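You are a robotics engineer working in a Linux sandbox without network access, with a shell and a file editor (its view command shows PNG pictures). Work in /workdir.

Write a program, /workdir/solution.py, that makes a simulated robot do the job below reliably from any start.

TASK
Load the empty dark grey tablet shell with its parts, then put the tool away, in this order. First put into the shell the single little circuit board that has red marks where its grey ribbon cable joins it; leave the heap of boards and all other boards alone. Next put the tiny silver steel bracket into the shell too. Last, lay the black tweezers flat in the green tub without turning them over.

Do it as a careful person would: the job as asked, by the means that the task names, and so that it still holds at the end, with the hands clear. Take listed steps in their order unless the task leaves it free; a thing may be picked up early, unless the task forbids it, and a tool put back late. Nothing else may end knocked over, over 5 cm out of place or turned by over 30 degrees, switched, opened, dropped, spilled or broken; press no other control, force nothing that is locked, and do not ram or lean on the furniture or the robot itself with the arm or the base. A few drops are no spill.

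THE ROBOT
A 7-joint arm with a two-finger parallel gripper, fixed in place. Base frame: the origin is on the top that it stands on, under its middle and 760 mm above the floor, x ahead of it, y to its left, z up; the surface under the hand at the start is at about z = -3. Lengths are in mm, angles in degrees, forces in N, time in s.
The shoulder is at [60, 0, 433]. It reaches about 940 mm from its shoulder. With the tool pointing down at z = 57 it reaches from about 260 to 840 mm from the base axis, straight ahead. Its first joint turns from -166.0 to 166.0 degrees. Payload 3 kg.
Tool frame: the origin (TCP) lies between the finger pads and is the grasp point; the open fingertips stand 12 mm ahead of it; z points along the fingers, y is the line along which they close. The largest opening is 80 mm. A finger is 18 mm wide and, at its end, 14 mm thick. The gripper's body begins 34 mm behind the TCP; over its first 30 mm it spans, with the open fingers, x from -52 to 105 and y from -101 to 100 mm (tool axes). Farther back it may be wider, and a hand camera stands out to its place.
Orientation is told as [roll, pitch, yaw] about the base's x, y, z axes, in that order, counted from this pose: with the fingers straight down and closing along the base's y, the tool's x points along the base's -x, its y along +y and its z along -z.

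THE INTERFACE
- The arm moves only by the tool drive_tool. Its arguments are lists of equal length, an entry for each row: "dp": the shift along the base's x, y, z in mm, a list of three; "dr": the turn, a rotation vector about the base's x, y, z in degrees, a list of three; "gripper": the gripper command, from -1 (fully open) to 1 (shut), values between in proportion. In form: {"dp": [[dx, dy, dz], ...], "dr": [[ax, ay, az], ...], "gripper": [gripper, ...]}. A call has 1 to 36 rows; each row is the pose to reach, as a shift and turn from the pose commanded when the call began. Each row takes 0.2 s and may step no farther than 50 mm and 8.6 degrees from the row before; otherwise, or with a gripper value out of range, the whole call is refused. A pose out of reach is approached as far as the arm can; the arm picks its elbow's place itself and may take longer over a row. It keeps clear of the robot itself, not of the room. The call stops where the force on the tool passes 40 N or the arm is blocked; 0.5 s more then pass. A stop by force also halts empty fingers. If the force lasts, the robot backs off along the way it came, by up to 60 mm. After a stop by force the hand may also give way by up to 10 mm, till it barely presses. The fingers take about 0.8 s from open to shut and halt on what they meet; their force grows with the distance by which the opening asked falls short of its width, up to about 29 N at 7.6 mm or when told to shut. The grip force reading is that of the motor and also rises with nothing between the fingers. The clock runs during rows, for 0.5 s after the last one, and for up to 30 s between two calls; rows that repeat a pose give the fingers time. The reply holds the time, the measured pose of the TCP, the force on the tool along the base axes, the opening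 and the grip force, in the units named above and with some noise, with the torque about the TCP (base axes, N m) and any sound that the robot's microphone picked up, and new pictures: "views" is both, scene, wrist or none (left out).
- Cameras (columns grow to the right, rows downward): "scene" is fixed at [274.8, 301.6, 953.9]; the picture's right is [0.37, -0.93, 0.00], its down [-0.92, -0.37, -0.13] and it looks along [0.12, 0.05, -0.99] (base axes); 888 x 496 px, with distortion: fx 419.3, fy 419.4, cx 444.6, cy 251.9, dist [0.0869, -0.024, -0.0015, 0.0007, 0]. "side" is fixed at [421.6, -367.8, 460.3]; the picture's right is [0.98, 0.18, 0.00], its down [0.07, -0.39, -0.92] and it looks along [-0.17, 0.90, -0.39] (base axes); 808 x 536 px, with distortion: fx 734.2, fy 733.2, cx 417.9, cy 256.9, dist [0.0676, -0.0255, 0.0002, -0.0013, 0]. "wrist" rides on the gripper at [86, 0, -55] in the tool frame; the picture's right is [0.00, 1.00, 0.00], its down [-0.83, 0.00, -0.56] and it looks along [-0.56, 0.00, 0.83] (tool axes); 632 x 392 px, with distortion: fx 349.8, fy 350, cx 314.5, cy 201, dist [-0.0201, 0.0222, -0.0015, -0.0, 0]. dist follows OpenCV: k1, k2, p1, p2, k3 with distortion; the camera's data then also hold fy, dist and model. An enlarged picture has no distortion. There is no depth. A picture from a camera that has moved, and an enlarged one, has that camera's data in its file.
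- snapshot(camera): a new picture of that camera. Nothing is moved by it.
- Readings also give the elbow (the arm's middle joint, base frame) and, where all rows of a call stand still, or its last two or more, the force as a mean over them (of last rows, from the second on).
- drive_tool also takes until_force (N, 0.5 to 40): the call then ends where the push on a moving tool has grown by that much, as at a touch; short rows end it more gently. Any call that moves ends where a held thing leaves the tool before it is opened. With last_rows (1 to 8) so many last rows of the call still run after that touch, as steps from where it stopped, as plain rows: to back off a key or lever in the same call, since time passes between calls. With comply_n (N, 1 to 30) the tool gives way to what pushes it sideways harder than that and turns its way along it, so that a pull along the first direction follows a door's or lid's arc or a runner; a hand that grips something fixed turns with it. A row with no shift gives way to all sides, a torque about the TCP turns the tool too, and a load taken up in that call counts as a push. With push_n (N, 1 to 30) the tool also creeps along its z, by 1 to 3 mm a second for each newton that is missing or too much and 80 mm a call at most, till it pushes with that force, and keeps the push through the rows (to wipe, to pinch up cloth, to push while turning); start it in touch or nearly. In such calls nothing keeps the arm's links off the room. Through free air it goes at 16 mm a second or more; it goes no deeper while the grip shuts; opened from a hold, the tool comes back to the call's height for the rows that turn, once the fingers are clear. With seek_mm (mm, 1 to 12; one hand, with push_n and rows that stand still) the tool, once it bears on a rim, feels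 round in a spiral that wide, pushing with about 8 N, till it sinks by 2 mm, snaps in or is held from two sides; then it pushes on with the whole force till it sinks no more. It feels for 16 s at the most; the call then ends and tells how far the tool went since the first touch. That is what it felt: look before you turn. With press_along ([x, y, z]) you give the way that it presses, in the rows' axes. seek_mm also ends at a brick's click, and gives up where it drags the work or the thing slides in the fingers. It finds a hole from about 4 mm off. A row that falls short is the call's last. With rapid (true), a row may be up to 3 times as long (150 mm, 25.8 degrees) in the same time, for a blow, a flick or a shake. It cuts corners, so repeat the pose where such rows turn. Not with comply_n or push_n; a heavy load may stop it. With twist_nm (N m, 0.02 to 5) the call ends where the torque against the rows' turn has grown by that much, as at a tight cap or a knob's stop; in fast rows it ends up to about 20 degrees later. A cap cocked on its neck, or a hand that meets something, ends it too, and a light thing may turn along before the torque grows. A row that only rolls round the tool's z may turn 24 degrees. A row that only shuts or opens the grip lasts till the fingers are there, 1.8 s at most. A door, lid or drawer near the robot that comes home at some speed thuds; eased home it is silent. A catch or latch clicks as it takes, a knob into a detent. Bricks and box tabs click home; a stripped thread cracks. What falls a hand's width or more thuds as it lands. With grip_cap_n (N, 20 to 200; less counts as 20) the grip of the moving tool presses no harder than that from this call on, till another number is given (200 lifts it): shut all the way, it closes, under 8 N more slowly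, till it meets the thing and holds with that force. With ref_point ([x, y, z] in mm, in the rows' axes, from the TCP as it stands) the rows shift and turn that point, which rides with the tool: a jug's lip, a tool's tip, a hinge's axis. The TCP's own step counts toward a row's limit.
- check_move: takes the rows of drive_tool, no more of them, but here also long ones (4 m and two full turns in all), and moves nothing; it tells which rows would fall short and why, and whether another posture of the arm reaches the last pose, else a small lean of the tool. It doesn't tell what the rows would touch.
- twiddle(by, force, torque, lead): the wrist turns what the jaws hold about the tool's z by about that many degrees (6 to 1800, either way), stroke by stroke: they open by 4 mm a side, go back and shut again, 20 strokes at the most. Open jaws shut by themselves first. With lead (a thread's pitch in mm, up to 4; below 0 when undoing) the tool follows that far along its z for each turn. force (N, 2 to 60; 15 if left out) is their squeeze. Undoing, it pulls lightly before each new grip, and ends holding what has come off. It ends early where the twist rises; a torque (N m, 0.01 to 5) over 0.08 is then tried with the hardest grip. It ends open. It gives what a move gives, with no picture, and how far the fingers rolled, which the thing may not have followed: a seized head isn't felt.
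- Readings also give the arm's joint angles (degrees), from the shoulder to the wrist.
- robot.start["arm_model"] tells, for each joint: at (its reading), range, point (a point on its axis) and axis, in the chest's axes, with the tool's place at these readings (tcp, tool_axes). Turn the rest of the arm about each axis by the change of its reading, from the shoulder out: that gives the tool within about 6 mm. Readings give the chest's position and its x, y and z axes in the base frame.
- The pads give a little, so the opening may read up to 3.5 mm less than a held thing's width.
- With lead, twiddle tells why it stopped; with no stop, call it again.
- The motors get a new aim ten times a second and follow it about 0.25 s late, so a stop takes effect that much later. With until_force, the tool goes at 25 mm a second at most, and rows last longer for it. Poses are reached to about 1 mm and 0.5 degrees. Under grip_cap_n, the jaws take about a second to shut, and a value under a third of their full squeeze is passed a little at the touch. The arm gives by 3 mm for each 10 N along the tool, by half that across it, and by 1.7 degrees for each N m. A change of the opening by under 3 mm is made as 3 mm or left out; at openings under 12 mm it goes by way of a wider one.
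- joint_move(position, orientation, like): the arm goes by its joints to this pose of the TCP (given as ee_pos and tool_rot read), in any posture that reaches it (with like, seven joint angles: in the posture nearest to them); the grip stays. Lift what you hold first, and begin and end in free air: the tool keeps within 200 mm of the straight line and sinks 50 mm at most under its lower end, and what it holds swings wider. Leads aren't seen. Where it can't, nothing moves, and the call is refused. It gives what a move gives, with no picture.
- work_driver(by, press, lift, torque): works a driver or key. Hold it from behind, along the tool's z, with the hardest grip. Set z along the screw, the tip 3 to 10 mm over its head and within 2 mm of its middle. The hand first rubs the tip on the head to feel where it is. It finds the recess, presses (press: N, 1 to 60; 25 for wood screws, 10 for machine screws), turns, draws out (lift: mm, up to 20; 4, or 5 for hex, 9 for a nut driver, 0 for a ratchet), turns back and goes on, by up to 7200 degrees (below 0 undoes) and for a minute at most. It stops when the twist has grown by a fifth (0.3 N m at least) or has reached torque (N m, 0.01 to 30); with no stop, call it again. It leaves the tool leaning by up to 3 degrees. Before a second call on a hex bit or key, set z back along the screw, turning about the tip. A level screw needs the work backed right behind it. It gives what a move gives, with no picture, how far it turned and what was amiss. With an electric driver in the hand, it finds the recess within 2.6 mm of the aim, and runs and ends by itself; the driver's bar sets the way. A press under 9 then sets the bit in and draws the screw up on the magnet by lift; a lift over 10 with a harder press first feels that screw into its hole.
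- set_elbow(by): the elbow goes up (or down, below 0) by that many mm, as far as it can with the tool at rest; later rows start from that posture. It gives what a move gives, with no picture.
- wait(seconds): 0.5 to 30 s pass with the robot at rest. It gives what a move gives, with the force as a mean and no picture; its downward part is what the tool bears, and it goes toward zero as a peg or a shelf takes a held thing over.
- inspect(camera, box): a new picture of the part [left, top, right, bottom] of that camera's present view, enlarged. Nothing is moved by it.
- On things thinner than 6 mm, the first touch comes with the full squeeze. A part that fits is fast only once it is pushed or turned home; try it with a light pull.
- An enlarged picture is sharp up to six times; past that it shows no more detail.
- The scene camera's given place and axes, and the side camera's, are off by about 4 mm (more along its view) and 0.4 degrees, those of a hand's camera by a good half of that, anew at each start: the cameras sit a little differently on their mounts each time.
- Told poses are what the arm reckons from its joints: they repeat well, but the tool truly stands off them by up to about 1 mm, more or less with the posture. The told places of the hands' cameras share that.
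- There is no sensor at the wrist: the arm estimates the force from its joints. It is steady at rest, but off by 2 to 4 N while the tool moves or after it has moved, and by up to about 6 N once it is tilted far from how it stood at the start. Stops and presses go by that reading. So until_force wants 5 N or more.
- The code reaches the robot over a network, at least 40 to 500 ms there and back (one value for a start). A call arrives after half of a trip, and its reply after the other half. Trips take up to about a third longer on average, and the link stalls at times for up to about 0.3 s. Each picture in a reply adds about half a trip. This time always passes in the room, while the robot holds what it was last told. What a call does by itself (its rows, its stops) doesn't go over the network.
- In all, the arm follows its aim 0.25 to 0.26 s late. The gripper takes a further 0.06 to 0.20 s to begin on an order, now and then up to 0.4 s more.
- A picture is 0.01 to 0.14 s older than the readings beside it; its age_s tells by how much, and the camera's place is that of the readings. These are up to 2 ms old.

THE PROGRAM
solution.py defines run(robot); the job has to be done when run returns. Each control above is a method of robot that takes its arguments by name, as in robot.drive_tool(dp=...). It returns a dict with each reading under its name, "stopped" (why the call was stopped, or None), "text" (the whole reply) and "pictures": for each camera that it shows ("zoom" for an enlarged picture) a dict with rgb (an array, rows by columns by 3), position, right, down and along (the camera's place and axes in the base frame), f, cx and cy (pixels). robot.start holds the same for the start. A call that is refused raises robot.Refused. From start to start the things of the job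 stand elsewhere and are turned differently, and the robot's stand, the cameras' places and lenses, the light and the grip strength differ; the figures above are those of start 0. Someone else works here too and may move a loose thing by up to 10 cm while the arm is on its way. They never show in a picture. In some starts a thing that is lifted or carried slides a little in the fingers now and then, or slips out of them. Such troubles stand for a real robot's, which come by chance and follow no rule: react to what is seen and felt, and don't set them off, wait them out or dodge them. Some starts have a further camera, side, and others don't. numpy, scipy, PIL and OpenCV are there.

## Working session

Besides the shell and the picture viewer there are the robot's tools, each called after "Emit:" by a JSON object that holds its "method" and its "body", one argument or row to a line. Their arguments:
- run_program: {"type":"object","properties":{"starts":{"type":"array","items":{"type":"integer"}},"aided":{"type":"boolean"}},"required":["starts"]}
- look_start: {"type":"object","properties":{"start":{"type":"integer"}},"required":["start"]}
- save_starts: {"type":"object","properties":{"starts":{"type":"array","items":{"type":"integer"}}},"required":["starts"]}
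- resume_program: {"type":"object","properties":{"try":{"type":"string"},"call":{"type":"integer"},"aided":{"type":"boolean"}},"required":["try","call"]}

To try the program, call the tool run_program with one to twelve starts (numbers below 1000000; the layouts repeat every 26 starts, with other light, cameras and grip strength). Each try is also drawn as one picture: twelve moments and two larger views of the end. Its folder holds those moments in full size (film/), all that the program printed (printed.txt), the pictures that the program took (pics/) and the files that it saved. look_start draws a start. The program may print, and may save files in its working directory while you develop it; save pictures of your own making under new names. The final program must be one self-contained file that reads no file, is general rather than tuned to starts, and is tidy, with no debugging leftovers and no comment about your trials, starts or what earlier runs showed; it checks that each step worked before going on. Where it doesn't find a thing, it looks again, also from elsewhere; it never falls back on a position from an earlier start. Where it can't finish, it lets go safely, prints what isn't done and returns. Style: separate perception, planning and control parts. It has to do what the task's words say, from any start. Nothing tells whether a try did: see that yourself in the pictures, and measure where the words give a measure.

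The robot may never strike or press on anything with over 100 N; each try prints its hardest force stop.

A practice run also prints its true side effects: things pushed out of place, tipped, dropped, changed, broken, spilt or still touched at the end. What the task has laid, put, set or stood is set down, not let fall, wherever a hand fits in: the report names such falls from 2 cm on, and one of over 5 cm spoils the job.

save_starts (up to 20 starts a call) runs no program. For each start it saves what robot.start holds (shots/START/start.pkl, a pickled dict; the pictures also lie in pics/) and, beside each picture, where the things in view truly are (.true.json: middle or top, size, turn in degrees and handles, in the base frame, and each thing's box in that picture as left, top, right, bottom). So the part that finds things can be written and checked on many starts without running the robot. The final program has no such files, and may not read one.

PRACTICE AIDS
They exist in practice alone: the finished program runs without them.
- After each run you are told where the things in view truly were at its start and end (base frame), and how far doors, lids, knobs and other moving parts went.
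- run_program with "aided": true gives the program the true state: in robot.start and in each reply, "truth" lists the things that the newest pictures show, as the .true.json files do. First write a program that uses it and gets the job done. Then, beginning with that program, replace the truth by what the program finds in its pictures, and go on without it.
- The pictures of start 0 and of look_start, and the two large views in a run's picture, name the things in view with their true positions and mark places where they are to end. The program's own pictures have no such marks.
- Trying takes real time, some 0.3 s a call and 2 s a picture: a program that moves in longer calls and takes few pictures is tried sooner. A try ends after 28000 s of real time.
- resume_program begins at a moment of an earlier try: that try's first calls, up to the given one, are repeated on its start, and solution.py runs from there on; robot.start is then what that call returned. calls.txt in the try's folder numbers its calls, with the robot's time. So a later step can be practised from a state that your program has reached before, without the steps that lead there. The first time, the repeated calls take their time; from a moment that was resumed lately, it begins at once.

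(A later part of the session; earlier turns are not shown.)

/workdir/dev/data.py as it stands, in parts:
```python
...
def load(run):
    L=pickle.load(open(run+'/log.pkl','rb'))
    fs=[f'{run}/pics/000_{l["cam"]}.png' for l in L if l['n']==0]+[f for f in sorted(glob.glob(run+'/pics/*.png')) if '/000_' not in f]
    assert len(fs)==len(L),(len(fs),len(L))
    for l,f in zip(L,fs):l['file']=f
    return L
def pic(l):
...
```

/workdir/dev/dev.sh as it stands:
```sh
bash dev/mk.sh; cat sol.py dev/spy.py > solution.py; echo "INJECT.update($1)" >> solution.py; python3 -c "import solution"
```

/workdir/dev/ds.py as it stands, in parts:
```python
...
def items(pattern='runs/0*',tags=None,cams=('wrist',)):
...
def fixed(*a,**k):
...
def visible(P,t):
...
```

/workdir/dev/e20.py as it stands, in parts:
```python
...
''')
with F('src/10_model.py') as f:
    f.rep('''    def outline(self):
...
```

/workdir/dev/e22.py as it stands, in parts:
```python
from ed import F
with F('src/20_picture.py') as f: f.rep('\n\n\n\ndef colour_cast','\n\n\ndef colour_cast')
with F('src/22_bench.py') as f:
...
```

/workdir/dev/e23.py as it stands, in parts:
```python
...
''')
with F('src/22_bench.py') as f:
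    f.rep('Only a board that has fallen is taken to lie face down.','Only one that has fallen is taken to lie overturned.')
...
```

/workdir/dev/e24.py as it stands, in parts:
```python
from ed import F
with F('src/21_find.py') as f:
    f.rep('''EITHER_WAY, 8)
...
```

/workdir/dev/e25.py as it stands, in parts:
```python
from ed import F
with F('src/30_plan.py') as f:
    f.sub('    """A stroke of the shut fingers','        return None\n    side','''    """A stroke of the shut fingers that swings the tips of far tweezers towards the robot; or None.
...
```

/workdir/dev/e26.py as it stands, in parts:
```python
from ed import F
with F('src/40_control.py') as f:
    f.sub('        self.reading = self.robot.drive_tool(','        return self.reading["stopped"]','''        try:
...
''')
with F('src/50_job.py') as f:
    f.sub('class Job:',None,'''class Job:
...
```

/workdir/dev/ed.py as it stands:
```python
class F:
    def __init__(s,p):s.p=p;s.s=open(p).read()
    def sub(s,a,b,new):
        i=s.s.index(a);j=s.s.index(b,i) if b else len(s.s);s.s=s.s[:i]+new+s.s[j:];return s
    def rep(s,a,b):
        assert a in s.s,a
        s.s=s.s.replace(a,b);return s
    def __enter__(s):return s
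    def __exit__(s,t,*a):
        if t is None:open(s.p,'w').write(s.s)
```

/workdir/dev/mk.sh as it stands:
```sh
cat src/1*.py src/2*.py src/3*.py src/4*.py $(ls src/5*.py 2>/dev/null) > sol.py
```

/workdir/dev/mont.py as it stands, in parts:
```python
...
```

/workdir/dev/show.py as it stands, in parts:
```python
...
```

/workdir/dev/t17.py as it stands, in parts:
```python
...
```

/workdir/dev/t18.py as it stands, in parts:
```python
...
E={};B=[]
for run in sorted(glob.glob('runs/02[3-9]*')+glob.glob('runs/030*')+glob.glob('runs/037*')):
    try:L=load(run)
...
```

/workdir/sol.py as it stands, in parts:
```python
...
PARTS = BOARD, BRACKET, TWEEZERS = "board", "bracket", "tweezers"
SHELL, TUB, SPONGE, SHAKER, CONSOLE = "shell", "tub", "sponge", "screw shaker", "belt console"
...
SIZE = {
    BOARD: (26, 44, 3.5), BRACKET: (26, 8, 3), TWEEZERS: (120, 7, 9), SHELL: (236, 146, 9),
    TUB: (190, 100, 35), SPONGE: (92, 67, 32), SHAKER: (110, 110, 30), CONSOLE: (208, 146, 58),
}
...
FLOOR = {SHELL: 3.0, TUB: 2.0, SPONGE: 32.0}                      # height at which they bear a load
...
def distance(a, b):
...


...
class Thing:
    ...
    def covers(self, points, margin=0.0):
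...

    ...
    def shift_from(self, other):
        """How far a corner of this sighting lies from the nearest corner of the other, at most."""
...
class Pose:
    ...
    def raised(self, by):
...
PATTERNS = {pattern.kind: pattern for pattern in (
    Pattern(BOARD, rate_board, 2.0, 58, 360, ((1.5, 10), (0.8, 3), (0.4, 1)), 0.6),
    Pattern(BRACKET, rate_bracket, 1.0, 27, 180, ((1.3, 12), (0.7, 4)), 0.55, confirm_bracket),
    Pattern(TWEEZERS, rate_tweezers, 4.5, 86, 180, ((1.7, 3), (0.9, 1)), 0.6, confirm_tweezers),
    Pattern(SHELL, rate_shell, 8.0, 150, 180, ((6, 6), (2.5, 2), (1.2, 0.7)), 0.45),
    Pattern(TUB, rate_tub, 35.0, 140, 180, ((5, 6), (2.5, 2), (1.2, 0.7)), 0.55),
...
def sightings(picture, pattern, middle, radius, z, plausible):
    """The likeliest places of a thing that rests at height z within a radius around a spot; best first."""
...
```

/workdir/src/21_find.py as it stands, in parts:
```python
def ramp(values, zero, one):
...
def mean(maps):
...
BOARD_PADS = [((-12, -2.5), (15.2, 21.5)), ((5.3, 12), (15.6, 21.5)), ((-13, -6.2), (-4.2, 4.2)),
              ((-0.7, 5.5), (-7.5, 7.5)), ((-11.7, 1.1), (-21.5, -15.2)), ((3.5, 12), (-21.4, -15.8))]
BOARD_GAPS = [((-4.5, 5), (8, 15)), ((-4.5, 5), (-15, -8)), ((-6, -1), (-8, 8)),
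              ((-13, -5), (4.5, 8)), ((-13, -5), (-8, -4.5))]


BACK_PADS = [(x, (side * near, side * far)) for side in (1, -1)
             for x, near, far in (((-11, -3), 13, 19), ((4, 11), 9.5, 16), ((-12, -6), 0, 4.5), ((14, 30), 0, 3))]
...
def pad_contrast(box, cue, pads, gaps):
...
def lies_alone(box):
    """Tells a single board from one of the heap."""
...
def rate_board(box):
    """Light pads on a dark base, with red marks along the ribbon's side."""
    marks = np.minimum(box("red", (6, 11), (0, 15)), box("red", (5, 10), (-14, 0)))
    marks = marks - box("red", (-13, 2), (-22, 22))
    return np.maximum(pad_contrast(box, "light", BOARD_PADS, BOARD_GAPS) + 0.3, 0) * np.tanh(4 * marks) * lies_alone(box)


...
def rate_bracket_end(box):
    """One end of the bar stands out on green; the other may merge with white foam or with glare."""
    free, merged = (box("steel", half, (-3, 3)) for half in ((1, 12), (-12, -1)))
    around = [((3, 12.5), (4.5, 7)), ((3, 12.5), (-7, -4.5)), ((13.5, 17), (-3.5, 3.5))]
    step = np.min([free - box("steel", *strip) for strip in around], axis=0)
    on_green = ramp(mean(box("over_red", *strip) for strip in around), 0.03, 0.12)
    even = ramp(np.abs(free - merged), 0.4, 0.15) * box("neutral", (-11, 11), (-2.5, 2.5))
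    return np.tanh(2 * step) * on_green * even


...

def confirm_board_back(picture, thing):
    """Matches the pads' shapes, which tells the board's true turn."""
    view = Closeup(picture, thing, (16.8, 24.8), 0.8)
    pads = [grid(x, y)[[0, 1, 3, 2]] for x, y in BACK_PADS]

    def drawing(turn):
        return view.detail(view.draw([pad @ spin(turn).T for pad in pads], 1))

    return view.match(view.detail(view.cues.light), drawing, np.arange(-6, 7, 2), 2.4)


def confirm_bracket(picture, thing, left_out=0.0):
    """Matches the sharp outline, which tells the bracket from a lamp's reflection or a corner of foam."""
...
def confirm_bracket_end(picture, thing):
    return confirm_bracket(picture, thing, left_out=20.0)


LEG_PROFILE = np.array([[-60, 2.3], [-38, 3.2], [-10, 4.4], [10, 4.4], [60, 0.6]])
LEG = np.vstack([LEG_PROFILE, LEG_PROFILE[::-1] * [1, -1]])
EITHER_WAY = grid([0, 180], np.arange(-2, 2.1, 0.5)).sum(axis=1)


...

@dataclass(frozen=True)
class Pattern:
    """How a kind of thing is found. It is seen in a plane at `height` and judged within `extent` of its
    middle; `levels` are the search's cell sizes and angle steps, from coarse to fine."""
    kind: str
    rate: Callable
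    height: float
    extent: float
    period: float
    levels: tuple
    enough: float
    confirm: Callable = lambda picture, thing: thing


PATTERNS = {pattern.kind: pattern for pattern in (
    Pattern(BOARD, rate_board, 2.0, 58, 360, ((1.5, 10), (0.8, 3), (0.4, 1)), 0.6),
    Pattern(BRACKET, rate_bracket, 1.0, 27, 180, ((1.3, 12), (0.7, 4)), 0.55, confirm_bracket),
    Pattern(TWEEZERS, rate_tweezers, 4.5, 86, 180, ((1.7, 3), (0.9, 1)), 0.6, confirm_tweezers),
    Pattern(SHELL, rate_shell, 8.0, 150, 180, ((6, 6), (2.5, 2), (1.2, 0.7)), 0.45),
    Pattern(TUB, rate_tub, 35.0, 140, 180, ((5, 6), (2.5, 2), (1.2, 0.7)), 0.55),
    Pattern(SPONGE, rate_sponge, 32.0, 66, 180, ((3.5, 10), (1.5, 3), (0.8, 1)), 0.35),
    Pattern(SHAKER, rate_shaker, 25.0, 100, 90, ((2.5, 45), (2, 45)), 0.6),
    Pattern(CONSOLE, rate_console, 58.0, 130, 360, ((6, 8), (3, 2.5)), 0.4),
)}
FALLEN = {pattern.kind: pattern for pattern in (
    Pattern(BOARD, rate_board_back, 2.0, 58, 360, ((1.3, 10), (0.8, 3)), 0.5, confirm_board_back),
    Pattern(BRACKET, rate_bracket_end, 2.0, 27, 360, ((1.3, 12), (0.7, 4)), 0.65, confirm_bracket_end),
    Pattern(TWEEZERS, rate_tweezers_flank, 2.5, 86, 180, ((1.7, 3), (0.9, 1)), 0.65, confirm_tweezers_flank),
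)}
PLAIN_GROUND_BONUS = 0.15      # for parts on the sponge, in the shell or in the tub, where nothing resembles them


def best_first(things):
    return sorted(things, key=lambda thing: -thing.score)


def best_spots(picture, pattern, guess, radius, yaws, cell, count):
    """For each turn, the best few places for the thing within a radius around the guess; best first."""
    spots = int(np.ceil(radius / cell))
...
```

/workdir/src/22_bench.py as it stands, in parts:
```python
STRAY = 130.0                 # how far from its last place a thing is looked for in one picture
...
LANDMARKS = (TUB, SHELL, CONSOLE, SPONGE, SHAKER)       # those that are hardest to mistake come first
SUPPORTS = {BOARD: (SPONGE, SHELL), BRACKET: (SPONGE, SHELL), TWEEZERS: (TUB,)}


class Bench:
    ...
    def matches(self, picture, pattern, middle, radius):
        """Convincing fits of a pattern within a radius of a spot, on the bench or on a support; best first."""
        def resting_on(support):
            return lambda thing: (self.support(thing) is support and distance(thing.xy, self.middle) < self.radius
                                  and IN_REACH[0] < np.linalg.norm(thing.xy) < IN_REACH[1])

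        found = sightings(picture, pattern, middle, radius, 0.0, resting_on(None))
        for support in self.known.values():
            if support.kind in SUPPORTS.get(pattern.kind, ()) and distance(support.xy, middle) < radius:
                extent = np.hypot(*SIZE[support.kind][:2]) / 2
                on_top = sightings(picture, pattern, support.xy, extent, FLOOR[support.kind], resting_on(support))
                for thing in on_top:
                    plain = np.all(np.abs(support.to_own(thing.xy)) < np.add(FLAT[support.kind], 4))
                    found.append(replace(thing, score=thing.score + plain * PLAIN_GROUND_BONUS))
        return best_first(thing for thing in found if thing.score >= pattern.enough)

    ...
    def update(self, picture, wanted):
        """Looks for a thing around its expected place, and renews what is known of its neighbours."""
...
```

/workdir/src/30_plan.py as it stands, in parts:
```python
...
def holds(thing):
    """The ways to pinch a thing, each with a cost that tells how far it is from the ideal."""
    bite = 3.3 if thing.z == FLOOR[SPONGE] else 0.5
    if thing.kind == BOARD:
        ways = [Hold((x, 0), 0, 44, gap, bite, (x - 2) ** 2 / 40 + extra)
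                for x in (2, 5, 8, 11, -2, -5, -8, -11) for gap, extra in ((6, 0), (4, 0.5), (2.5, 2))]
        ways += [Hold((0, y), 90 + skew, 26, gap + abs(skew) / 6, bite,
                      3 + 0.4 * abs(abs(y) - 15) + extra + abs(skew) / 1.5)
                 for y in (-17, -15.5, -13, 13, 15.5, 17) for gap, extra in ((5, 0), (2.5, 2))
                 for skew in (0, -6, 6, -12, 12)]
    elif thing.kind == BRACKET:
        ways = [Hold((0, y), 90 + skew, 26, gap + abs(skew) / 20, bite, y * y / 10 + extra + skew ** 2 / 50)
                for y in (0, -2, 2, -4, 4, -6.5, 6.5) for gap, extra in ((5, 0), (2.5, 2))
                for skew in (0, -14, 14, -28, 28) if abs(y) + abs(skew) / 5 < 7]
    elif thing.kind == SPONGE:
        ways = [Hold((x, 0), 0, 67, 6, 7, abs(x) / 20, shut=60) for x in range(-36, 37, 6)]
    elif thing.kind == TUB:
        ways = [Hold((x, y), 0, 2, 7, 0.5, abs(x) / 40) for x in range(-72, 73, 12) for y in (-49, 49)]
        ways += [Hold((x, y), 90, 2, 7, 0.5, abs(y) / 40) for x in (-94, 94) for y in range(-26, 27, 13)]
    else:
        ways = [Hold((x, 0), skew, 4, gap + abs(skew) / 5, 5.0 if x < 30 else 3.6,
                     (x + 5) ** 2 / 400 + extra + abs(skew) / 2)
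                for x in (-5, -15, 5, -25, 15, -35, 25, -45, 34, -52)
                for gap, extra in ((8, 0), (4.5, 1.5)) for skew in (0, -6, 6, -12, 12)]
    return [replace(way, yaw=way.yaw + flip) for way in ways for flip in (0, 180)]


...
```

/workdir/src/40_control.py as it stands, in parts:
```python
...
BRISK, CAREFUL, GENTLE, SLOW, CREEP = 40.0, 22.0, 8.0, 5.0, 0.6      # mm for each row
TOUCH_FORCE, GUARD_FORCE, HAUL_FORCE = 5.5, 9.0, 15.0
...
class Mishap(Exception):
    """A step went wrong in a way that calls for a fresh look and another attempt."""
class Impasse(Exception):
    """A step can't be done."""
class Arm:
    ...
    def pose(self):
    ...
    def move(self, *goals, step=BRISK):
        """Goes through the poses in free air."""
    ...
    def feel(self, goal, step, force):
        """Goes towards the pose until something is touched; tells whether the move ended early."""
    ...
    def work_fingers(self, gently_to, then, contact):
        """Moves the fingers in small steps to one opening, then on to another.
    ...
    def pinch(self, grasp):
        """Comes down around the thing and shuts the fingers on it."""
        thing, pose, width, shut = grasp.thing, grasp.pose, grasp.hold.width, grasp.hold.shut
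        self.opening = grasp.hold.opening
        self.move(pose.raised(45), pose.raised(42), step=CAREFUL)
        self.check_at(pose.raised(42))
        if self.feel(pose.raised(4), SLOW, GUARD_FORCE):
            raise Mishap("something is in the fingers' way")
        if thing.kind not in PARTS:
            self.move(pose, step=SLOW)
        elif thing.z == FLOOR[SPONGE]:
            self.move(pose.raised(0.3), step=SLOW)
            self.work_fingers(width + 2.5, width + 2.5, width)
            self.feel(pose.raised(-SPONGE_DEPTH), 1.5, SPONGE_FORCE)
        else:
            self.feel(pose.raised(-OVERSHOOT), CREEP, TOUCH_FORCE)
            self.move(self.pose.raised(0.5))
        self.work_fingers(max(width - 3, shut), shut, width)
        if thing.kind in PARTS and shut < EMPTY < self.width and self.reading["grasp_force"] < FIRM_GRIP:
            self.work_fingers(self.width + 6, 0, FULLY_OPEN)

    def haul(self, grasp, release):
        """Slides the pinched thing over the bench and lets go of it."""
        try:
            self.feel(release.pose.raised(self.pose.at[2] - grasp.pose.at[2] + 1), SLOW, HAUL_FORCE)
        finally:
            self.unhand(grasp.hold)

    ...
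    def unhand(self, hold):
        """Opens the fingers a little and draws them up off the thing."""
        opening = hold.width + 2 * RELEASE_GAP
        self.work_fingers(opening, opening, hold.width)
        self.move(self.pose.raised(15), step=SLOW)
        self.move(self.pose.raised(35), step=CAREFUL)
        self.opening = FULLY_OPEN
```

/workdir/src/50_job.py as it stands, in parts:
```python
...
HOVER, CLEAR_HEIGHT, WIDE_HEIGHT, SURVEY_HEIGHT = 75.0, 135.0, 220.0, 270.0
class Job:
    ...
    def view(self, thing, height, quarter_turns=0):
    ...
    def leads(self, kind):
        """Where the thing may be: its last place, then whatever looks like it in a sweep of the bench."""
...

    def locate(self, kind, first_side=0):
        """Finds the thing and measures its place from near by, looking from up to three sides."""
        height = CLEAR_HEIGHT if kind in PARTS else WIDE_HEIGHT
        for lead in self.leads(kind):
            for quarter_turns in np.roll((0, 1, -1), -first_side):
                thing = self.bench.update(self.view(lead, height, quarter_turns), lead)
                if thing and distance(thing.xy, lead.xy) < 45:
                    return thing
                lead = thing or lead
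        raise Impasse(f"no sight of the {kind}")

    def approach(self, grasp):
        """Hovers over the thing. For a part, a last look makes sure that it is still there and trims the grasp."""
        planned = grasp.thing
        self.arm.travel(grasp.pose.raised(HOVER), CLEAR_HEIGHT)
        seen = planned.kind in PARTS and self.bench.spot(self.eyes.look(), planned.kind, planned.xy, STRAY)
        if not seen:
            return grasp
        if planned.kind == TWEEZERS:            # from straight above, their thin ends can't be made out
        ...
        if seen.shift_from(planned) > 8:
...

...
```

```bash
cd /workdir; export PYTHONPATH=$PYTHONPATH:dev; cat > dev/t19.py <<'E'
from ds import *
E={};n={}
for pat in('runs/030*','runs/023*'):
  for l,P,T in fixed(pat,('locate',)):
    for k,x,y,yaw,z,s in l.get('found',[]):
        if k in(SHELL,TUB,SPONGE) and distance((x,y),T[k].xy)<15:
            key=(l['name'].split(':')[0],k);n[key]=n.get(key,0)+1
            if n[key]>2:continue
            for h in {SHELL:(8,5.5,3.5),TUB:(35,33),SPONGE:(32,29.5,27.5)}[k]:
                f=sightings(P,replace(PATTERNS[k],height=h),T[k].xy+5,25,0.,lambda t:True)[0]
                E.setdefault((k,h),[]).append((f.shift_from(T[k]),f.score))
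for k,v in E.items():v=np.array(v);print(k,len(v),np.percentile(v[:,0],[50,90,100]).round(1),np.percentile(v[:,1],[0,10,50]).round(2))
E
python3 dev/t19.py
```

```text
('shell', 8) 42 [4.4 5.9 6.5] [0.6  0.66 0.78]
('shell', 5.5) 42 [4.  5.7 5.9] [0.6  0.65 0.75]
('shell', 3.5) 42 [3.6 4.4 5.9] [0.55 0.62 0.7 ]
('sponge', 32) 41 [3.5 5.6 6.7] [0.5  0.55 0.59]
('sponge', 29.5) 41 [2.8 5.  6.5] [0.48 0.51 0.56]
('sponge', 27.5) 41 [2.6 4.5 5.8] [0.45 0.47 0.52]
('tub', 35) 42 [ 3.7  5.5 14. ] [0.57 0.75 0.82]
('tub', 33) 42 [ 1.8  4.8 14.6] [0.55 0.72 0.78]
```

```bash
cd /workdir; export PYTHONPATH=$PYTHONPATH:dev; python3 - <<'E'
from ed import F
with F('src/21_find.py') as f:
    f.rep('''def confirm_board_back(picture, thing):''','''def confirm_slab(picture, thing):
    """The near side shows in the colour of the top and draws the fit towards the camera; this undoes that."""
    slope = (thing.xy - picture.place[:2]) / (picture.place[2] - SIZE[thing.kind][2])
    return replace(thing, xy=thing.xy + 4.5 * slope)


def confirm_board_back(picture, thing):''')
    f.sub('@dataclass(frozen=True)\nclass Pattern','def best_first','''@dataclass(frozen=True)
class Pattern:
    """How a kind of thing is found. It is seen in a plane at `height` and judged within `extent` of its
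    middle; `levels` are the search's cell sizes and angle steps, from coarse to fine. It is looked for on
    the bench and on its `supports`."""
    kind: str
    rate: Callable
    height: float
    extent: float
    period: float
    levels: tuple
    enough: float
    confirm: Callable = lambda picture, thing: thing
    supports: tuple = ()


PATTERNS = {pattern.kind: pattern for pattern in (
    Pattern(BOARD, rate_board, 2.0, 58, 360, ((1.5, 10), (0.8, 3), (0.4, 1)), 0.6, supports=(SPONGE, SHELL)),
    Pattern(BRACKET, rate_bracket, 1.0, 27, 180, ((1.3, 12), (0.7, 4)), 0.55, confirm_bracket, (SPONGE, SHELL)),
    Pattern(TWEEZERS, rate_tweezers, 4.5, 86, 180, ((1.7, 3), (0.9, 1)), 0.6, confirm_tweezers, (TUB,)),
    Pattern(SHELL, rate_shell, 8.0, 150, 180, ((6, 6), (2.5, 2), (1.2, 0.7)), 0.45, confirm_slab),
    Pattern(TUB, rate_tub, 35.0, 140, 180, ((5, 6), (2.5, 2), (1.2, 0.7)), 0.55),
    Pattern(SPONGE, rate_sponge, 32.0, 66, 180, ((3.5, 10), (1.5, 3), (0.8, 1)), 0.35, confirm_slab),
    Pattern(SHAKER, rate_shaker, 25.0, 100, 90, ((2.5, 45), (2, 45)), 0.6),
    Pattern(CONSOLE, rate_console, 58.0, 130, 360, ((6, 8), (3, 2.5)), 0.4),
)}
FALLEN = {                     # face down, partly on the white foam, on their side
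    BOARD: replace(PATTERNS[BOARD], rate=rate_board_back, confirm=confirm_board_back, enough=0.5,
                   levels=((1.3, 10), (0.8, 3))),
    BRACKET: replace(PATTERNS[BRACKET], rate=rate_bracket_end, confirm=confirm_bracket_end, enough=0.63,
                     period=360, supports=()),
    TWEEZERS: replace(PATTERNS[TWEEZERS], rate=rate_tweezers_flank, confirm=confirm_tweezers_flank, enough=0.65,
                      height=2.5),
}
PLAIN_GROUND_BONUS = 0.15      # for parts on the sponge, in the shell or in the tub, where nothing resembles them


''')
    f.rep('''    return np.maximum(pad_contrast(box, "light", BOARD_PADS, BOARD_GAPS) + 0.3, 0) * np.tanh(4 * marks) * lies_alone(box)''',
'''    pads = np.maximum(pad_contrast(box, "light", BOARD_PADS, BOARD_GAPS) + 0.3, 0)
    return pads * np.tanh(4 * marks) * lies_alone(box)''')
    f.rep('''(-8, -4.5))]


BACK_PADS''','''(-8, -4.5))]
BACK_PADS''')
with F('src/22_bench.py') as f:
    f.rep('''SUPPORTS = {BOARD: (SPONGE, SHELL), BRACKET: (SPONGE, SHELL), TWEEZERS: (TUB,)}
''','')
    f.rep("SUPPORTS.get(pattern.kind, ())","pattern.supports")
with F('src/40_control.py') as f:
    f.rep('''            raise Mishap("something is in the fingers' way")''','''            self.draw_off()
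            raise Mishap("something is in the fingers' way")''')
    f.rep('''        self.work_fingers(opening, opening, hold.width)
        self.move(self.pose.raised(15), step=SLOW)''','''        self.work_fingers(opening, opening, hold.width)
        self.draw_off()

    def draw_off(self):
        self.move(self.pose.raised(15), step=SLOW)''')
    f.rep('''        try:
            self.feel(release.pose.raised(self.pose.at[2] - grasp.pose.at[2] + 1), SLOW, HAUL_FORCE)''','''        relief = min(1.0, SIZE[grasp.thing.kind][2] / 9)
        try:
            self.feel(release.pose.raised(self.pose.at[2] - grasp.pose.at[2] + relief), SLOW, HAUL_FORCE)''')
with F('src/50_job.py') as f:
    f.sub('    def locate(self','    def approach','''    def examine(self, lead, first_side, detours=2):
        """The thing as seen from near by, or None. Looks from up to three sides, and follows it if it has moved."""
        height = CLEAR_HEIGHT if lead.kind in PARTS else WIDE_HEIGHT
        for quarter_turns in np.roll((0, 1, -1), -first_side):
            thing = self.bench.update(self.view(lead, height, quarter_turns), lead)
            if thing and distance(thing.xy, lead.xy) > STRAY / 3:
                thing = self.examine(thing, first_side, detours - 1) if detours else None
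            if thing:
                return thing
        return None

    def locate(self, kind, first_side=0):
        for lead in self.leads(kind):
            thing = self.examine(lead, first_side)
            if thing:
                return thing
        raise Impasse(f"no sight of the {kind}")

''')
for n in('10_model','20_picture','21_find','22_bench','30_plan','40_control','50_job'):
    p=f'src/{n}.py';s=open(p).read().strip('\n');open(p,'w').write(s+('\n' if n=='50_job' else '\n\n\n'))
with F('dev/data.py') as f:
    f.rep("    assert len(fs)==len(L),(len(fs),len(L))","    if len(fs)!=len(L) or not os.path.exists(fs[0]):fs=sorted(glob.glob(run+'/pics/*.png'))[-len(L):]")
E
ls runs/042_start95/pics | head -5; ls runs/042_start95/pics/*.png | wc -l
bash dev/dev.sh "dropped=[BRACKET]"; python3 dev/show.py 3 0.9 42s95:28,30,32,34,40,44
```

```text
164_wrist.json
164_wrist.png
165_scene.json
165_scene.png
168_wrist.json
32
```

View /workdir/v/a.png

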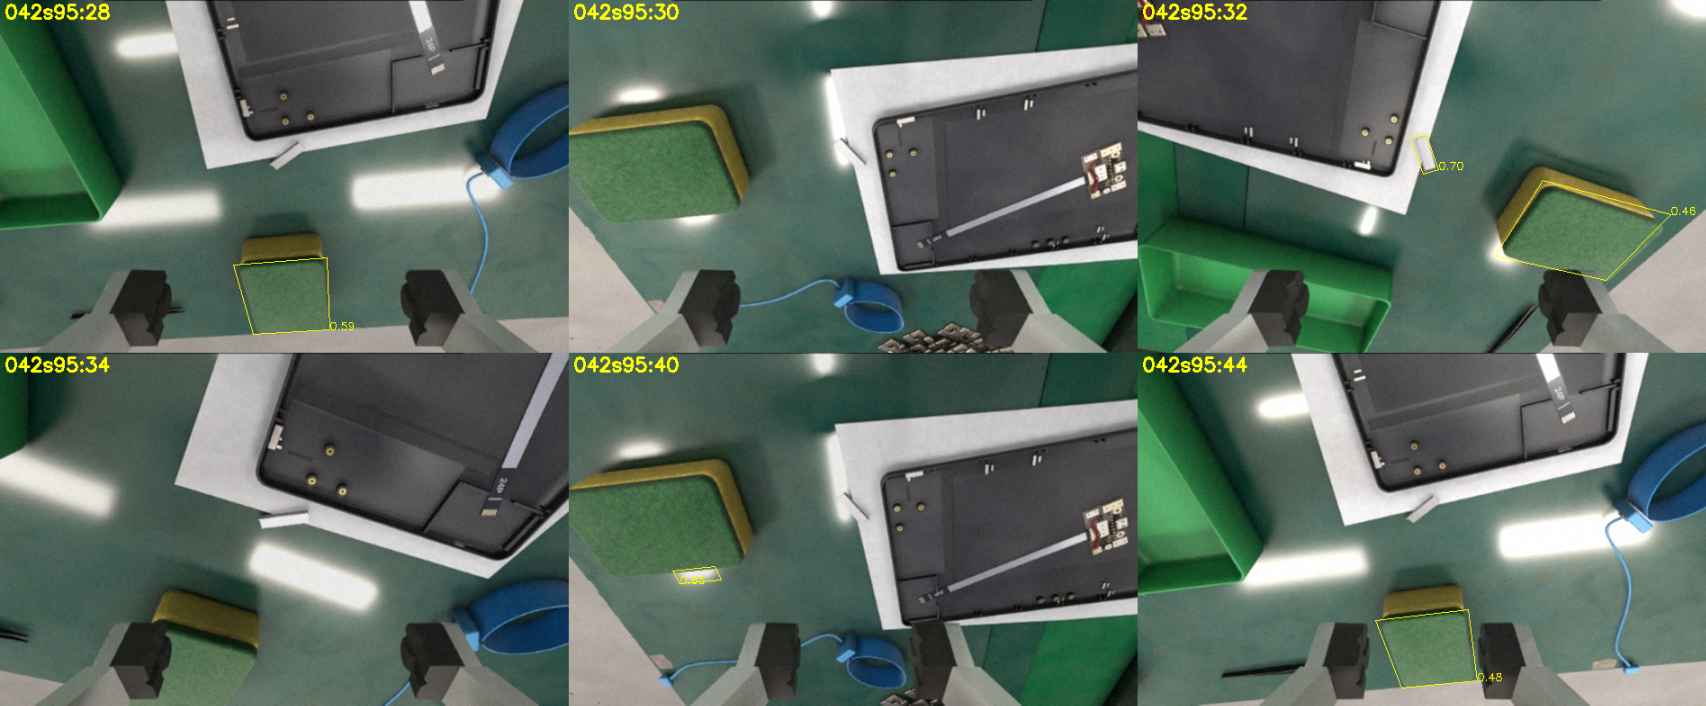

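```bash
cd /workdir; export PYTHONPATH=$PYTHONPATH:dev; cat > dev/t20.py <<'E'
from ds import *
o=[]
for l,P,T in items('runs/042*',('locate','approach')):
    b=T.get(BRACKET)
    if b and visible(P,b)>.9 and BRACKET in l['seen']:
        ok=lambda t:not T[SHELL].covers(t.xy,3)
        f=sightings(P,FALLEN[BRACKET],b.xy,130,0,ok);g=[x for x in f if x.shift_from(b)<6]
        r=[x for x in sightings(P,replace(FALLEN[BRACKET],confirm=lambda p,t:t),b.xy,10,0,ok) if x.shift_from(b)<6]
        o.append('%s %.2f/%.0f r%.2f c%.2f'%(l['n'],g[0].score if g else 0,g[0].shift_from(b) if g else 0,r[0].score if r else 0,confirm_bracket_end(P,replace(r[0],score=1)).score if r else 0))
print(*o,sep=', ')
E
python3 dev/t20.py;  python3 - <<'E'
from ed import F
with F('src/21_find.py') as f:
    f.rep("around = [((3, 12.5), (4.5, 7)), ((3, 12.5), (-7, -4.5)), ","around = [((6, 13), (4.5, 7)), ((6, 13), (-7, -4.5)), ")
    f.rep("left_out=20.0","left_out=22.0")
E
bash dev/mk.sh; python3 dev/t20.py; python3 dev/t17.py "FALLEN[BRACKET]"
```

```text
4 0.00/0 r0.00 c0.00, 8 0.00/0 r0.60 c0.73, 12 0.73/4 r0.96 c0.73, 14 0.00/0 r0.00 c0.00, 16 0.42/4 r0.79 c0.42, 18 0.00/0 r0.00 c0.00, 22 0.00/0 r0.24 c0.73, 26 0.74/4 r0.96 c0.74, 28 0.65/2 r0.92 c0.65, 30 0.00/0 r0.09 c0.34, 32 0.69/2 r0.75 c0.69, 34 0.59/1 r0.73 c0.59, 38 0.24/6 r0.28 c0.46, 40 0.00/0 r0.06 c0.32, 42 0.72/5 r0.49 c0.39, 44 0.48/5 r0.60 c0.45, 48 0.53/3 r0.65 c0.53, 56 0.00/0 r0.10 c0.27, 60 0.50/5 r0.76 c0.50
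4 0.00/0 r0.00 c0.00, 8 0.61/6 r0.75 c0.75, 12 0.78/3 r0.98 c0.78, 14 0.00/0 r0.00 c0.00, 16 0.49/4 r0.86 c0.49, 18 0.00/0 r0.00 c0.00, 22 0.00/0 r0.25 c0.76, 26 0.80/3 r0.98 c0.80, 28 0.69/2 r0.96 c0.69, 30 0.00/0 r0.08 c0.35, 32 0.70/2 r0.87 c0.70, 34 0.59/3 r0.79 c0.59, 38 0.00/0 r0.00 c0.00, 40 0.00/0 r0.00 c0.00, 42 0.73/5 r0.66 c0.44, 44 0.57/2 r0.92 c0.57, 48 0.57/3 r0.79 c0.57, 56 0.00/0 r0.09 c0.46, 60 0.56/6 r0.86 c0.49
[0.68 0.65 0.63 0.63 0.62 0.61 0.6  0.6  0.59 0.59 0.58 0.58 0.57 0.57
 0.56 0.56 0.56 0.56 0.56 0.56 0.56 0.56 0.55 0.55 0.55 0.55 0.54 0.54
 0.54 0.54 0.54 0.54 0.54 0.54 0.53 0.53 0.53 0.53 0.53 0.53 0.53 0.53
 0.53 0.53 0.53 0.53 0.53 0.53 0.52 0.52 0.52 0.52 0.52 0.52 0.52 0.52
 0.52 0.52 0.52 0.51]
```

```bash
cd /workdir; export PYTHONPATH=$PYTHONPATH:dev; python3 - <<'E'
from ed import F
with F('src/21_find.py') as f:
    f.rep("    return confirm_bracket(picture, thing, left_out=22.0)","    fit = confirm_bracket(picture, thing, left_out=22.0)\n    return replace(fit, score=fit.score * ramp(thing.score, 0, 0.8))")
    f.rep('on_green = ramp(mean(box("over_red", *strip) for strip in around), 0.03, 0.12)','on_green = ramp(np.min([box("over_red", *strip) for strip in around], axis=0), 0, 0.1)')
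E
bash dev/mk.sh; python3 dev/t20.py; python3 dev/t17.py "FALLEN[BRACKET]"
```

```text
4 0.00/0 r0.00 c0.00, 8 0.00/0 r0.00 c0.00, 12 0.78/3 r0.98 c0.78, 14 0.00/0 r0.00 c0.00, 16 0.49/4 r0.86 c0.49, 18 0.00/0 r0.00 c0.00, 22 0.00/0 r0.34 c0.74, 26 0.80/3 r0.98 c0.80, 28 0.69/2 r0.96 c0.69, 30 0.00/0 r0.00 c0.00, 32 0.62/2 r0.77 c0.64, 34 0.58/3 r0.78 c0.59, 38 0.00/0 r0.14 c0.36, 40 0.00/0 r0.00 c0.00, 42 0.00/0 r0.79 c0.62, 44 0.57/2 r0.92 c0.57, 48 0.56/3 r0.79 c0.57, 56 0.00/0 r0.00 c0.00, 60 0.56/6 r0.86 c0.49
[0.65 0.62 0.6  0.6  0.59 0.59 0.59 0.58 0.58 0.57 0.57 0.57 0.56 0.55
 0.54 0.54 0.54 0.53 0.53 0.53 0.52 0.52 0.52 0.52 0.52 0.51 0.51 0.51
 0.51 0.51 0.51 0.51 0.5  0.49 0.49 0.49 0.49 0.49 0.49 0.49 0.49 0.48
 0.48 0.48 0.48 0.48 0.48 0.47 0.47 0.47 0.47 0.47 0.47 0.46 0.46 0.46
 0.46 0.46 0.46 0.46]
```

View /workdir/v/a.png

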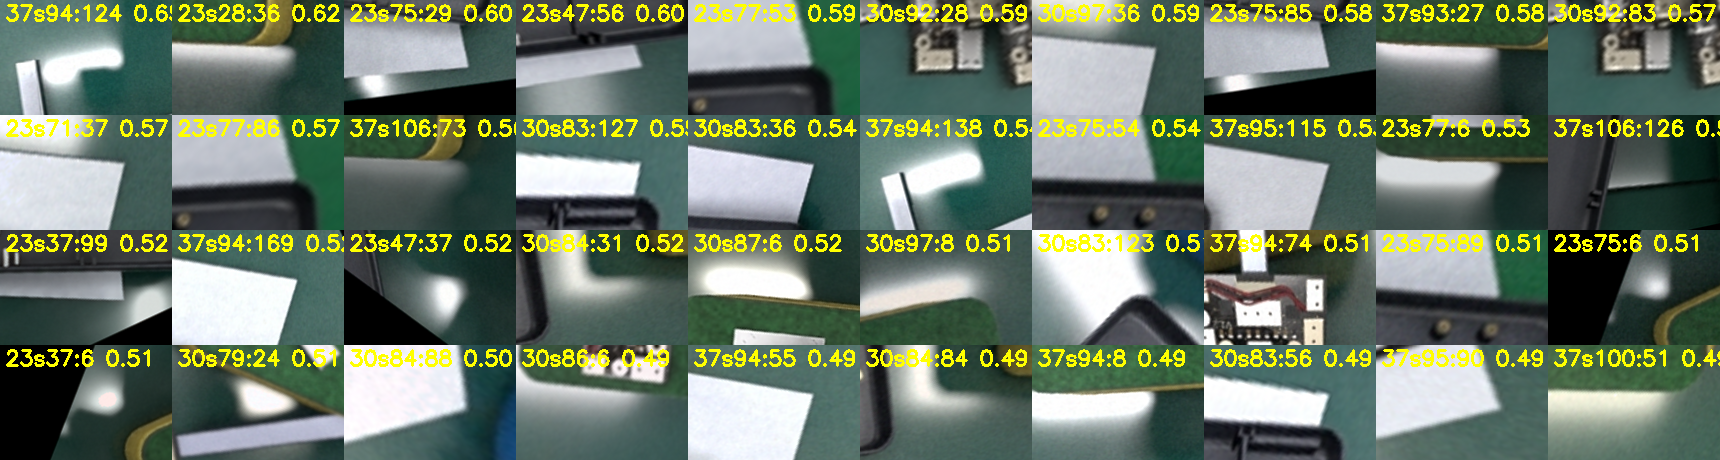

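```bash
cd /workdir; export PYTHONPATH=$PYTHONPATH:dev; python3 - <<'E'
from ed import F
with F('src/21_find.py') as f:
    f.rep("around = [((6, 13), (4.5, 7)), ((6, 13), (-7, -4.5)), ","around = [((2, 12), (4.5, 7)), ((2, 12), (-7, -4.5)), ")
    f.rep("left_out=22.0","left_out=18.0")
    f.rep('on_green = ramp(np.min([box("over_red", *strip) for strip in around], axis=0), 0, 0.1)','on_green = ramp(mean(box("over_red", *strip) for strip in around), 0.03, 0.12)')
    f.rep("ramp(thing.score, 0, 0.8))","ramp(thing.score, -0.4, 0.8))")
E
bash dev/mk.sh; python3 dev/t20.py; python3 dev/t17.py "FALLEN[BRACKET]"
```

```text
4 0.00/0 r0.00 c0.00, 8 0.00/0 r0.51 c0.73, 12 0.71/4 r0.93 c0.71, 14 0.00/0 r0.00 c0.00, 16 0.37/4 r0.72 c0.37, 18 0.00/0 r0.00 c0.00, 22 0.00/0 r0.20 c0.74, 26 0.72/4 r0.94 c0.72, 28 0.60/2 r0.90 c0.60, 30 0.00/0 r0.09 c0.35, 32 0.60/2 r0.69 c0.67, 34 0.54/1 r0.71 c0.58, 38 0.14/6 r0.25 c0.48, 40 0.00/0 r0.07 c0.33, 42 0.64/5 r0.00 c0.00, 44 0.42/5 r0.56 c0.43, 48 0.40/3 r0.58 c0.50, 56 0.00/0 r0.00 c0.00, 60 0.41/6 r0.67 c0.47
[0.65 0.63 0.63 0.57 0.57 0.57 0.57 0.56 0.55 0.55 0.55 0.54 0.54 0.54
 0.54 0.54 0.53 0.53 0.53 0.53 0.53 0.53 0.52 0.52 0.52 0.52 0.52 0.52
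 0.52 0.52 0.51 0.51 0.5  0.5  0.5  0.5  0.5  0.5  0.5  0.5  0.49 0.49
 0.49 0.49 0.49 0.49 0.49 0.49 0.49 0.49 0.48 0.48 0.48 0.48 0.48 0.48
 0.48 0.48 0.48 0.47]
```

```bash
cd /workdir; export PYTHONPATH=$PYTHONPATH:dev; python3 - <<'E'
from ed import F
with F('src/21_find.py') as f:
    f.rep("around = [((2, 12), (4.5, 7)), ((2, 12), (-7, -4.5)), ","around = [((6, 13), (4.5, 7)), ((6, 13), (-7, -4.5)), ")
    f.sub("    fit = confirm_bracket(picture, thing, left_out=18.0)","\n\n\nLEG_PROFILE","    return confirm_bracket(picture, thing, left_out=22.0)")
    f.rep("enough=0.63","enough=0.64")
E
bash dev/dev.sh "dropped=[BRACKET]"
```

```text
(no output)
```

Emit:
{"method": "resume_program", "body": {
  "try": "037_start95",
  "call": 132,
  "aided": true
}}

```text
start 95: the program ran to its end; ended at 524 s after 76 calls; force stops 0; side effects: returned board was let fall 2 cm into its place; picture: runs/043_start95/film.png
truly, at the start (base frame, mm): returned board middle [346.0, 601.0, 34.0], turned -45.0 degrees; tablet shell middle [104.0, 428.0, 6.0], turned 137.0 degrees; steel bracket middle [342.0, 558.0, 34.0], turned 40.0 degrees; tweezers middle [481.0, 498.0, 4.0], turned -44.0 degrees; green pass tub inside top [304.0, 332.0, 2.0], turned 135.0 degrees; charging board middle [-20.0, 624.0, 13.0], turned 83.0 degrees; charging board middle [-45.0, 611.0, 3.0], turned 81.0 degrees; charging board middle [-63.0, 624.0, 10.0], turned 71.0 degrees; charging board middle [-80.0, 608.0, 3.0], turned 67.0 degrees; charging board middle [-1.0, 611.0, 1.0], turned 97.0 degrees; charging board middle [-27.0, 644.0, 15.0], turned 75.0 degrees; charging board middle [-10.0, 655.0, 19.0], turned 81.0 degrees; charging board middle [-48.0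, 636.0, 5.0], turned 77.0 degrees; charging board middle [-8.0, 634.0, 5.0], turned 87.0 degrees; face-down charging board middle [-77.0, 634.0, 5.0], turned 64.0 degrees; charging board middle [-12.0, 648.0, 11.0], turned 77.0 degrees
truly, at the end (base frame, mm): returned board middle [86.0, 405.0, 5.0], turned 70.0 degrees; tablet shell middle [111.0, 435.0, 5.0], turned 140.0 degrees; steel bracket middle [223.0, 509.0, 3.0], turned -9.0 degrees; tweezers middle [481.0, 498.0, 4.0], turned -44.0 degrees; green pass tub inside top [304.0, 332.0, 2.0], turned 135.0 degrees; emergency stop middle [484.0, 109.0, 86.0], slid to 0.0 (shut 0.0, open 6.0); belt stop button middle [546.0, 55.0, 62.0], slid to -0.0 (shut 0.0, open 4.0); screw shaker middle [598.0, 336.0, 15.0], turned 155.0 degrees; belt start button middle [581.0, 20.0, 62.0], slid to -0.0 (shut 0.0, open 4.0); belt speed dial middle [492.0, 18.0, 65.0], turned to 0.0 degrees (shut 0.0, open 90.0); belt mains switch middle [536.0, -25.0, 65.0], turned to 90.0 degrees (shut 0.0, open 90.0); test button middle [684.0, -72.0, 57.0], slid to -0.0 (shut 0.0, open 4.0); tester power switch middle [641.0, -115.0, 60.0], turned to 0.0 degrees (shut 0.0, open 90.0); tweezer leg middle [478.0, 497.0, 4.0], turned to -0.0 degrees (shut 0.0, open 3.0); green pass tub middle [304.0, 332.0, 18.0], turned 135.0 degrees; board tester middle [661.0, -166.0, 38.0], turned 135.0 degrees
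truly, parts that move: ribbon cable turns from 0 (shut) to 120 (open) degrees: 0.6 at the start, 0.6 to 0.6 on the way, 0.6 at the end; ribbon cable turns from 0 (shut) to 120 (open) degrees: -0.6 at the start, -0.6 to -0.6 on the way, -0.6 at the end; tweezer leg turns from 0 (shut) to 3 (open) degrees: -0 at the start, -0 to -0 on the way, -0 at the end; emergency stop slides from 0 (shut) to 6 (open) mm: 0 at the start, 0 to 0 on the way, 0 at the end; belt speed dial turns from 0 (shut) to 90 (open) degrees: 0 at the start, 0 to 0 on the way, 0 at the end; ribbon cable turns from 0 (shut) to 120 (open) degrees: -8.6 at the start, -8.6 to -8.6 on the way, -8.6 at the end; ribbon cable turns from 0 (shut) to 120 (open) degrees: -3.5 at the start, -3.5 to -3.5 on the way, -3.5 at the end; ribbon cable turns from 0 (shut) to 120 (open) degrees: -0.2 at the start, -0.2 to -0.2 on the way, -0.2 at the end
```

```bash
cd /workdir; python3 dev/story.py 43; grep -n "haul\|PLAN\|TRUTH\|pinch.feel" runs/043_start95/printed.txt | cut -c1-180 | head -50
```

```text
043_start95 bo#6- bo#8- bo#10- bo#12- bo#14- bo#16=.82/7 bo#18=.99/2 br#22- br#24=.56/1 br#26=.71/2 br#28=.65/2 w0.0@2 [the fingers missed it] {z2 t0} br#40- br#42- br#44- br#48=.56/159 br#50- br#52- br#54- br#58- br#60- br#62- br#64- br#66- br#68- br#72- br#74- [Stopping: no sight of the bracket.] [NOT DONE: bracket into the shell.] [NOT DONE]
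47:   PLAN plan_transfer (0, 4) 76 5.7 [236.6 511.1  12. ] 70 0.0 0.0 cost 7.2 bracket [236.2 507.1] yaw -6 z 0.0 s 0.71
51:30 take.pinch.feel bracket 411.8 [237.0, 512.3, 16.1] [0, 0, 70] Fz 0.9 w 37.5 0.1 q -2 119 -5  
52:31 take.pinch.feel bracket 414.1 [236.8, 512.8, 14.3] [0, 0, 70] Fz 2.7 w 37.5 0.1 q -2 119 -6 stopped in row 8: the force on the tool changed by as much a 
54:   TRUTH bracket [223. 509.] yaw -9 z 2.0 s 0.00 by 13
```

```bash
cd /workdir; export PYTHONPATH=$PYTHONPATH:dev; python3 - <<'E'
from ed import F
with F('src/30_plan.py') as f:
    f.rep("    bite = 3.3 if thing.z == FLOOR[SPONGE] else 0.5\n","    bite, care = (3.3, 1) if thing.z == FLOOR[SPONGE] else (0.5, 4)       # hard ground leaves only the tips' edge\n")
    f.rep("bite, y * y / 10 + extra + skew ** 2 / 50)","bite, care * (y * y / 10 + skew ** 2 / 50) + extra)")
E
bash dev/dev.sh "dropped=[BRACKET]"
```

```text
(no output)
```

Emit:
{"method": "resume_program", "body": {
  "try": "037_start95",
  "call": 132,
  "aided": true
}}

```text
start 95: the program ran to its end; ended at 645 s after 132 calls; force stops 0; side effects: returned board was let fall 2 cm into its place; picture: runs/044_start95/film.png
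truly, at the start (base frame, mm): returned board middle [346.0, 601.0, 34.0], turned -45.0 degrees; tablet shell middle [104.0, 428.0, 6.0], turned 137.0 degrees; steel bracket middle [342.0, 558.0, 34.0], turned 40.0 degrees; tweezers middle [481.0, 498.0, 4.0], turned -44.0 degrees; green pass tub inside top [304.0, 332.0, 2.0], turned 135.0 degrees; charging board middle [-20.0, 624.0, 13.0], turned 83.0 degrees; charging board middle [-45.0, 611.0, 3.0], turned 81.0 degrees; charging board middle [-63.0, 624.0, 10.0], turned 71.0 degrees; charging board middle [-80.0, 608.0, 3.0], turned 67.0 degrees; charging board middle [-1.0, 611.0, 1.0], turned 97.0 degrees; charging board middle [-27.0, 644.0, 15.0], turned 75.0 degrees; charging board middle [-10.0, 655.0, 19.0], turned 81.0 degrees; charging board middle [-48.0, 636.0, 5.0], turned 77.0 degrees; charging board middle [-8.0, 634.0, 5.0], turned 87.0 degrees; face-down charging board middle [-77.0, 634.0, 5.0], turned 64.0 degrees; charging board middle [-12.0, 648.0, 11.0], turned 77.0 degrees
truly, at the end (base frame, mm): returned board middle [83.0, 402.0, 5.0], turned 69.0 degrees; tablet shell middle [108.0, 432.0, 5.0], turned 140.0 degrees; steel bracket middle [147.0, 433.0, 5.0], turned 40.0 degrees; tweezers middle [305.0, 329.0, 6.0], turned -135.0 degrees; green pass tub inside top [304.0, 332.0, 2.0], turned 135.0 degrees; ribbon cable middle [99.0, 445.0, 4.0], turned to 0.6 degrees (shut 0.0, open 120.0); foam sheet middle [104.0, 432.0, 0.0], its own corners [[280.0, 471.0, 1.0], [134.0, 590.0, 1.0], [-73.0, 394.0, -2.0], [73.0, 275.0, -2.0]], 100% lying open; ribbon cable middle [122.0, 507.0, 4.0], turned to -0.6 degrees (shut 0.0, open 120.0); green pass tub middle [304.0, 332.0, 18.0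], turned 135.0 degrees; tweezer leg middle [304.0, 333.0, 6.0], turned to -0.0 degrees (shut 0.0, open 3.0); strap snap middle [153.0, 622.0, 11.0], turned -1.0 degrees; wrist strap middle [115.0, 622.0, 11.0], its own corners [[148.0, 624.0, 1.0], [148.0, 620.0, 1.0], [148.0, 620.0, 22.0], [148.0, 624.0, 22.0]], 17% lying open; sponge middle [331.0, 586.0, 16.0]; charging board middle [-1.0, 611.0, 1.0], turned 97.0 degrees; charging board middle [-20.0, 624.0, 13.0], turned 83.0 degrees; charging board middle [20.0, 647.0, 2.0], turned 80.0 degrees
truly, parts that move: ribbon cable turns from 0 (shut) to 120 (open) degrees: 0.6 at the start, 0.6 to 0.6 on the way, 0.6 at the end; ribbon cable turns from 0 (shut) to 120 (open) degrees: -0.6 at the start, -0.6 to -0.6 on the way, -0.6 at the end; tweezer leg turns from 0 (shut) to 3 (open) degrees: -0 at the start, -0 to 2.8 on the way, -0 at the end; ribbon cable turns from 0 (shut) to 120 (open) degrees: -0.6 at the start, -0.6 to -0.6 on the way, -0.6 at the end; ribbon cable turns from 0 (shut) to 120 (open) degrees: 0.6 at the start, 0.6 to 0.6 on the way, 0.6 at the end; ribbon cable turns from 0 (shut) to 120 (open) degrees: 0.6 at the start, 0.6 to 0.6 on the way, 0.6 at the end; emergency stop slides from 0 (shut) to 6 (open) mm: 0 at the start, 0 to 0 on the way, 0 at the end; belt speed dial turns from 0 (shut) to 90 (open) degrees: 0 at the start, 0 to 0 on the way, 0 at the end
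```

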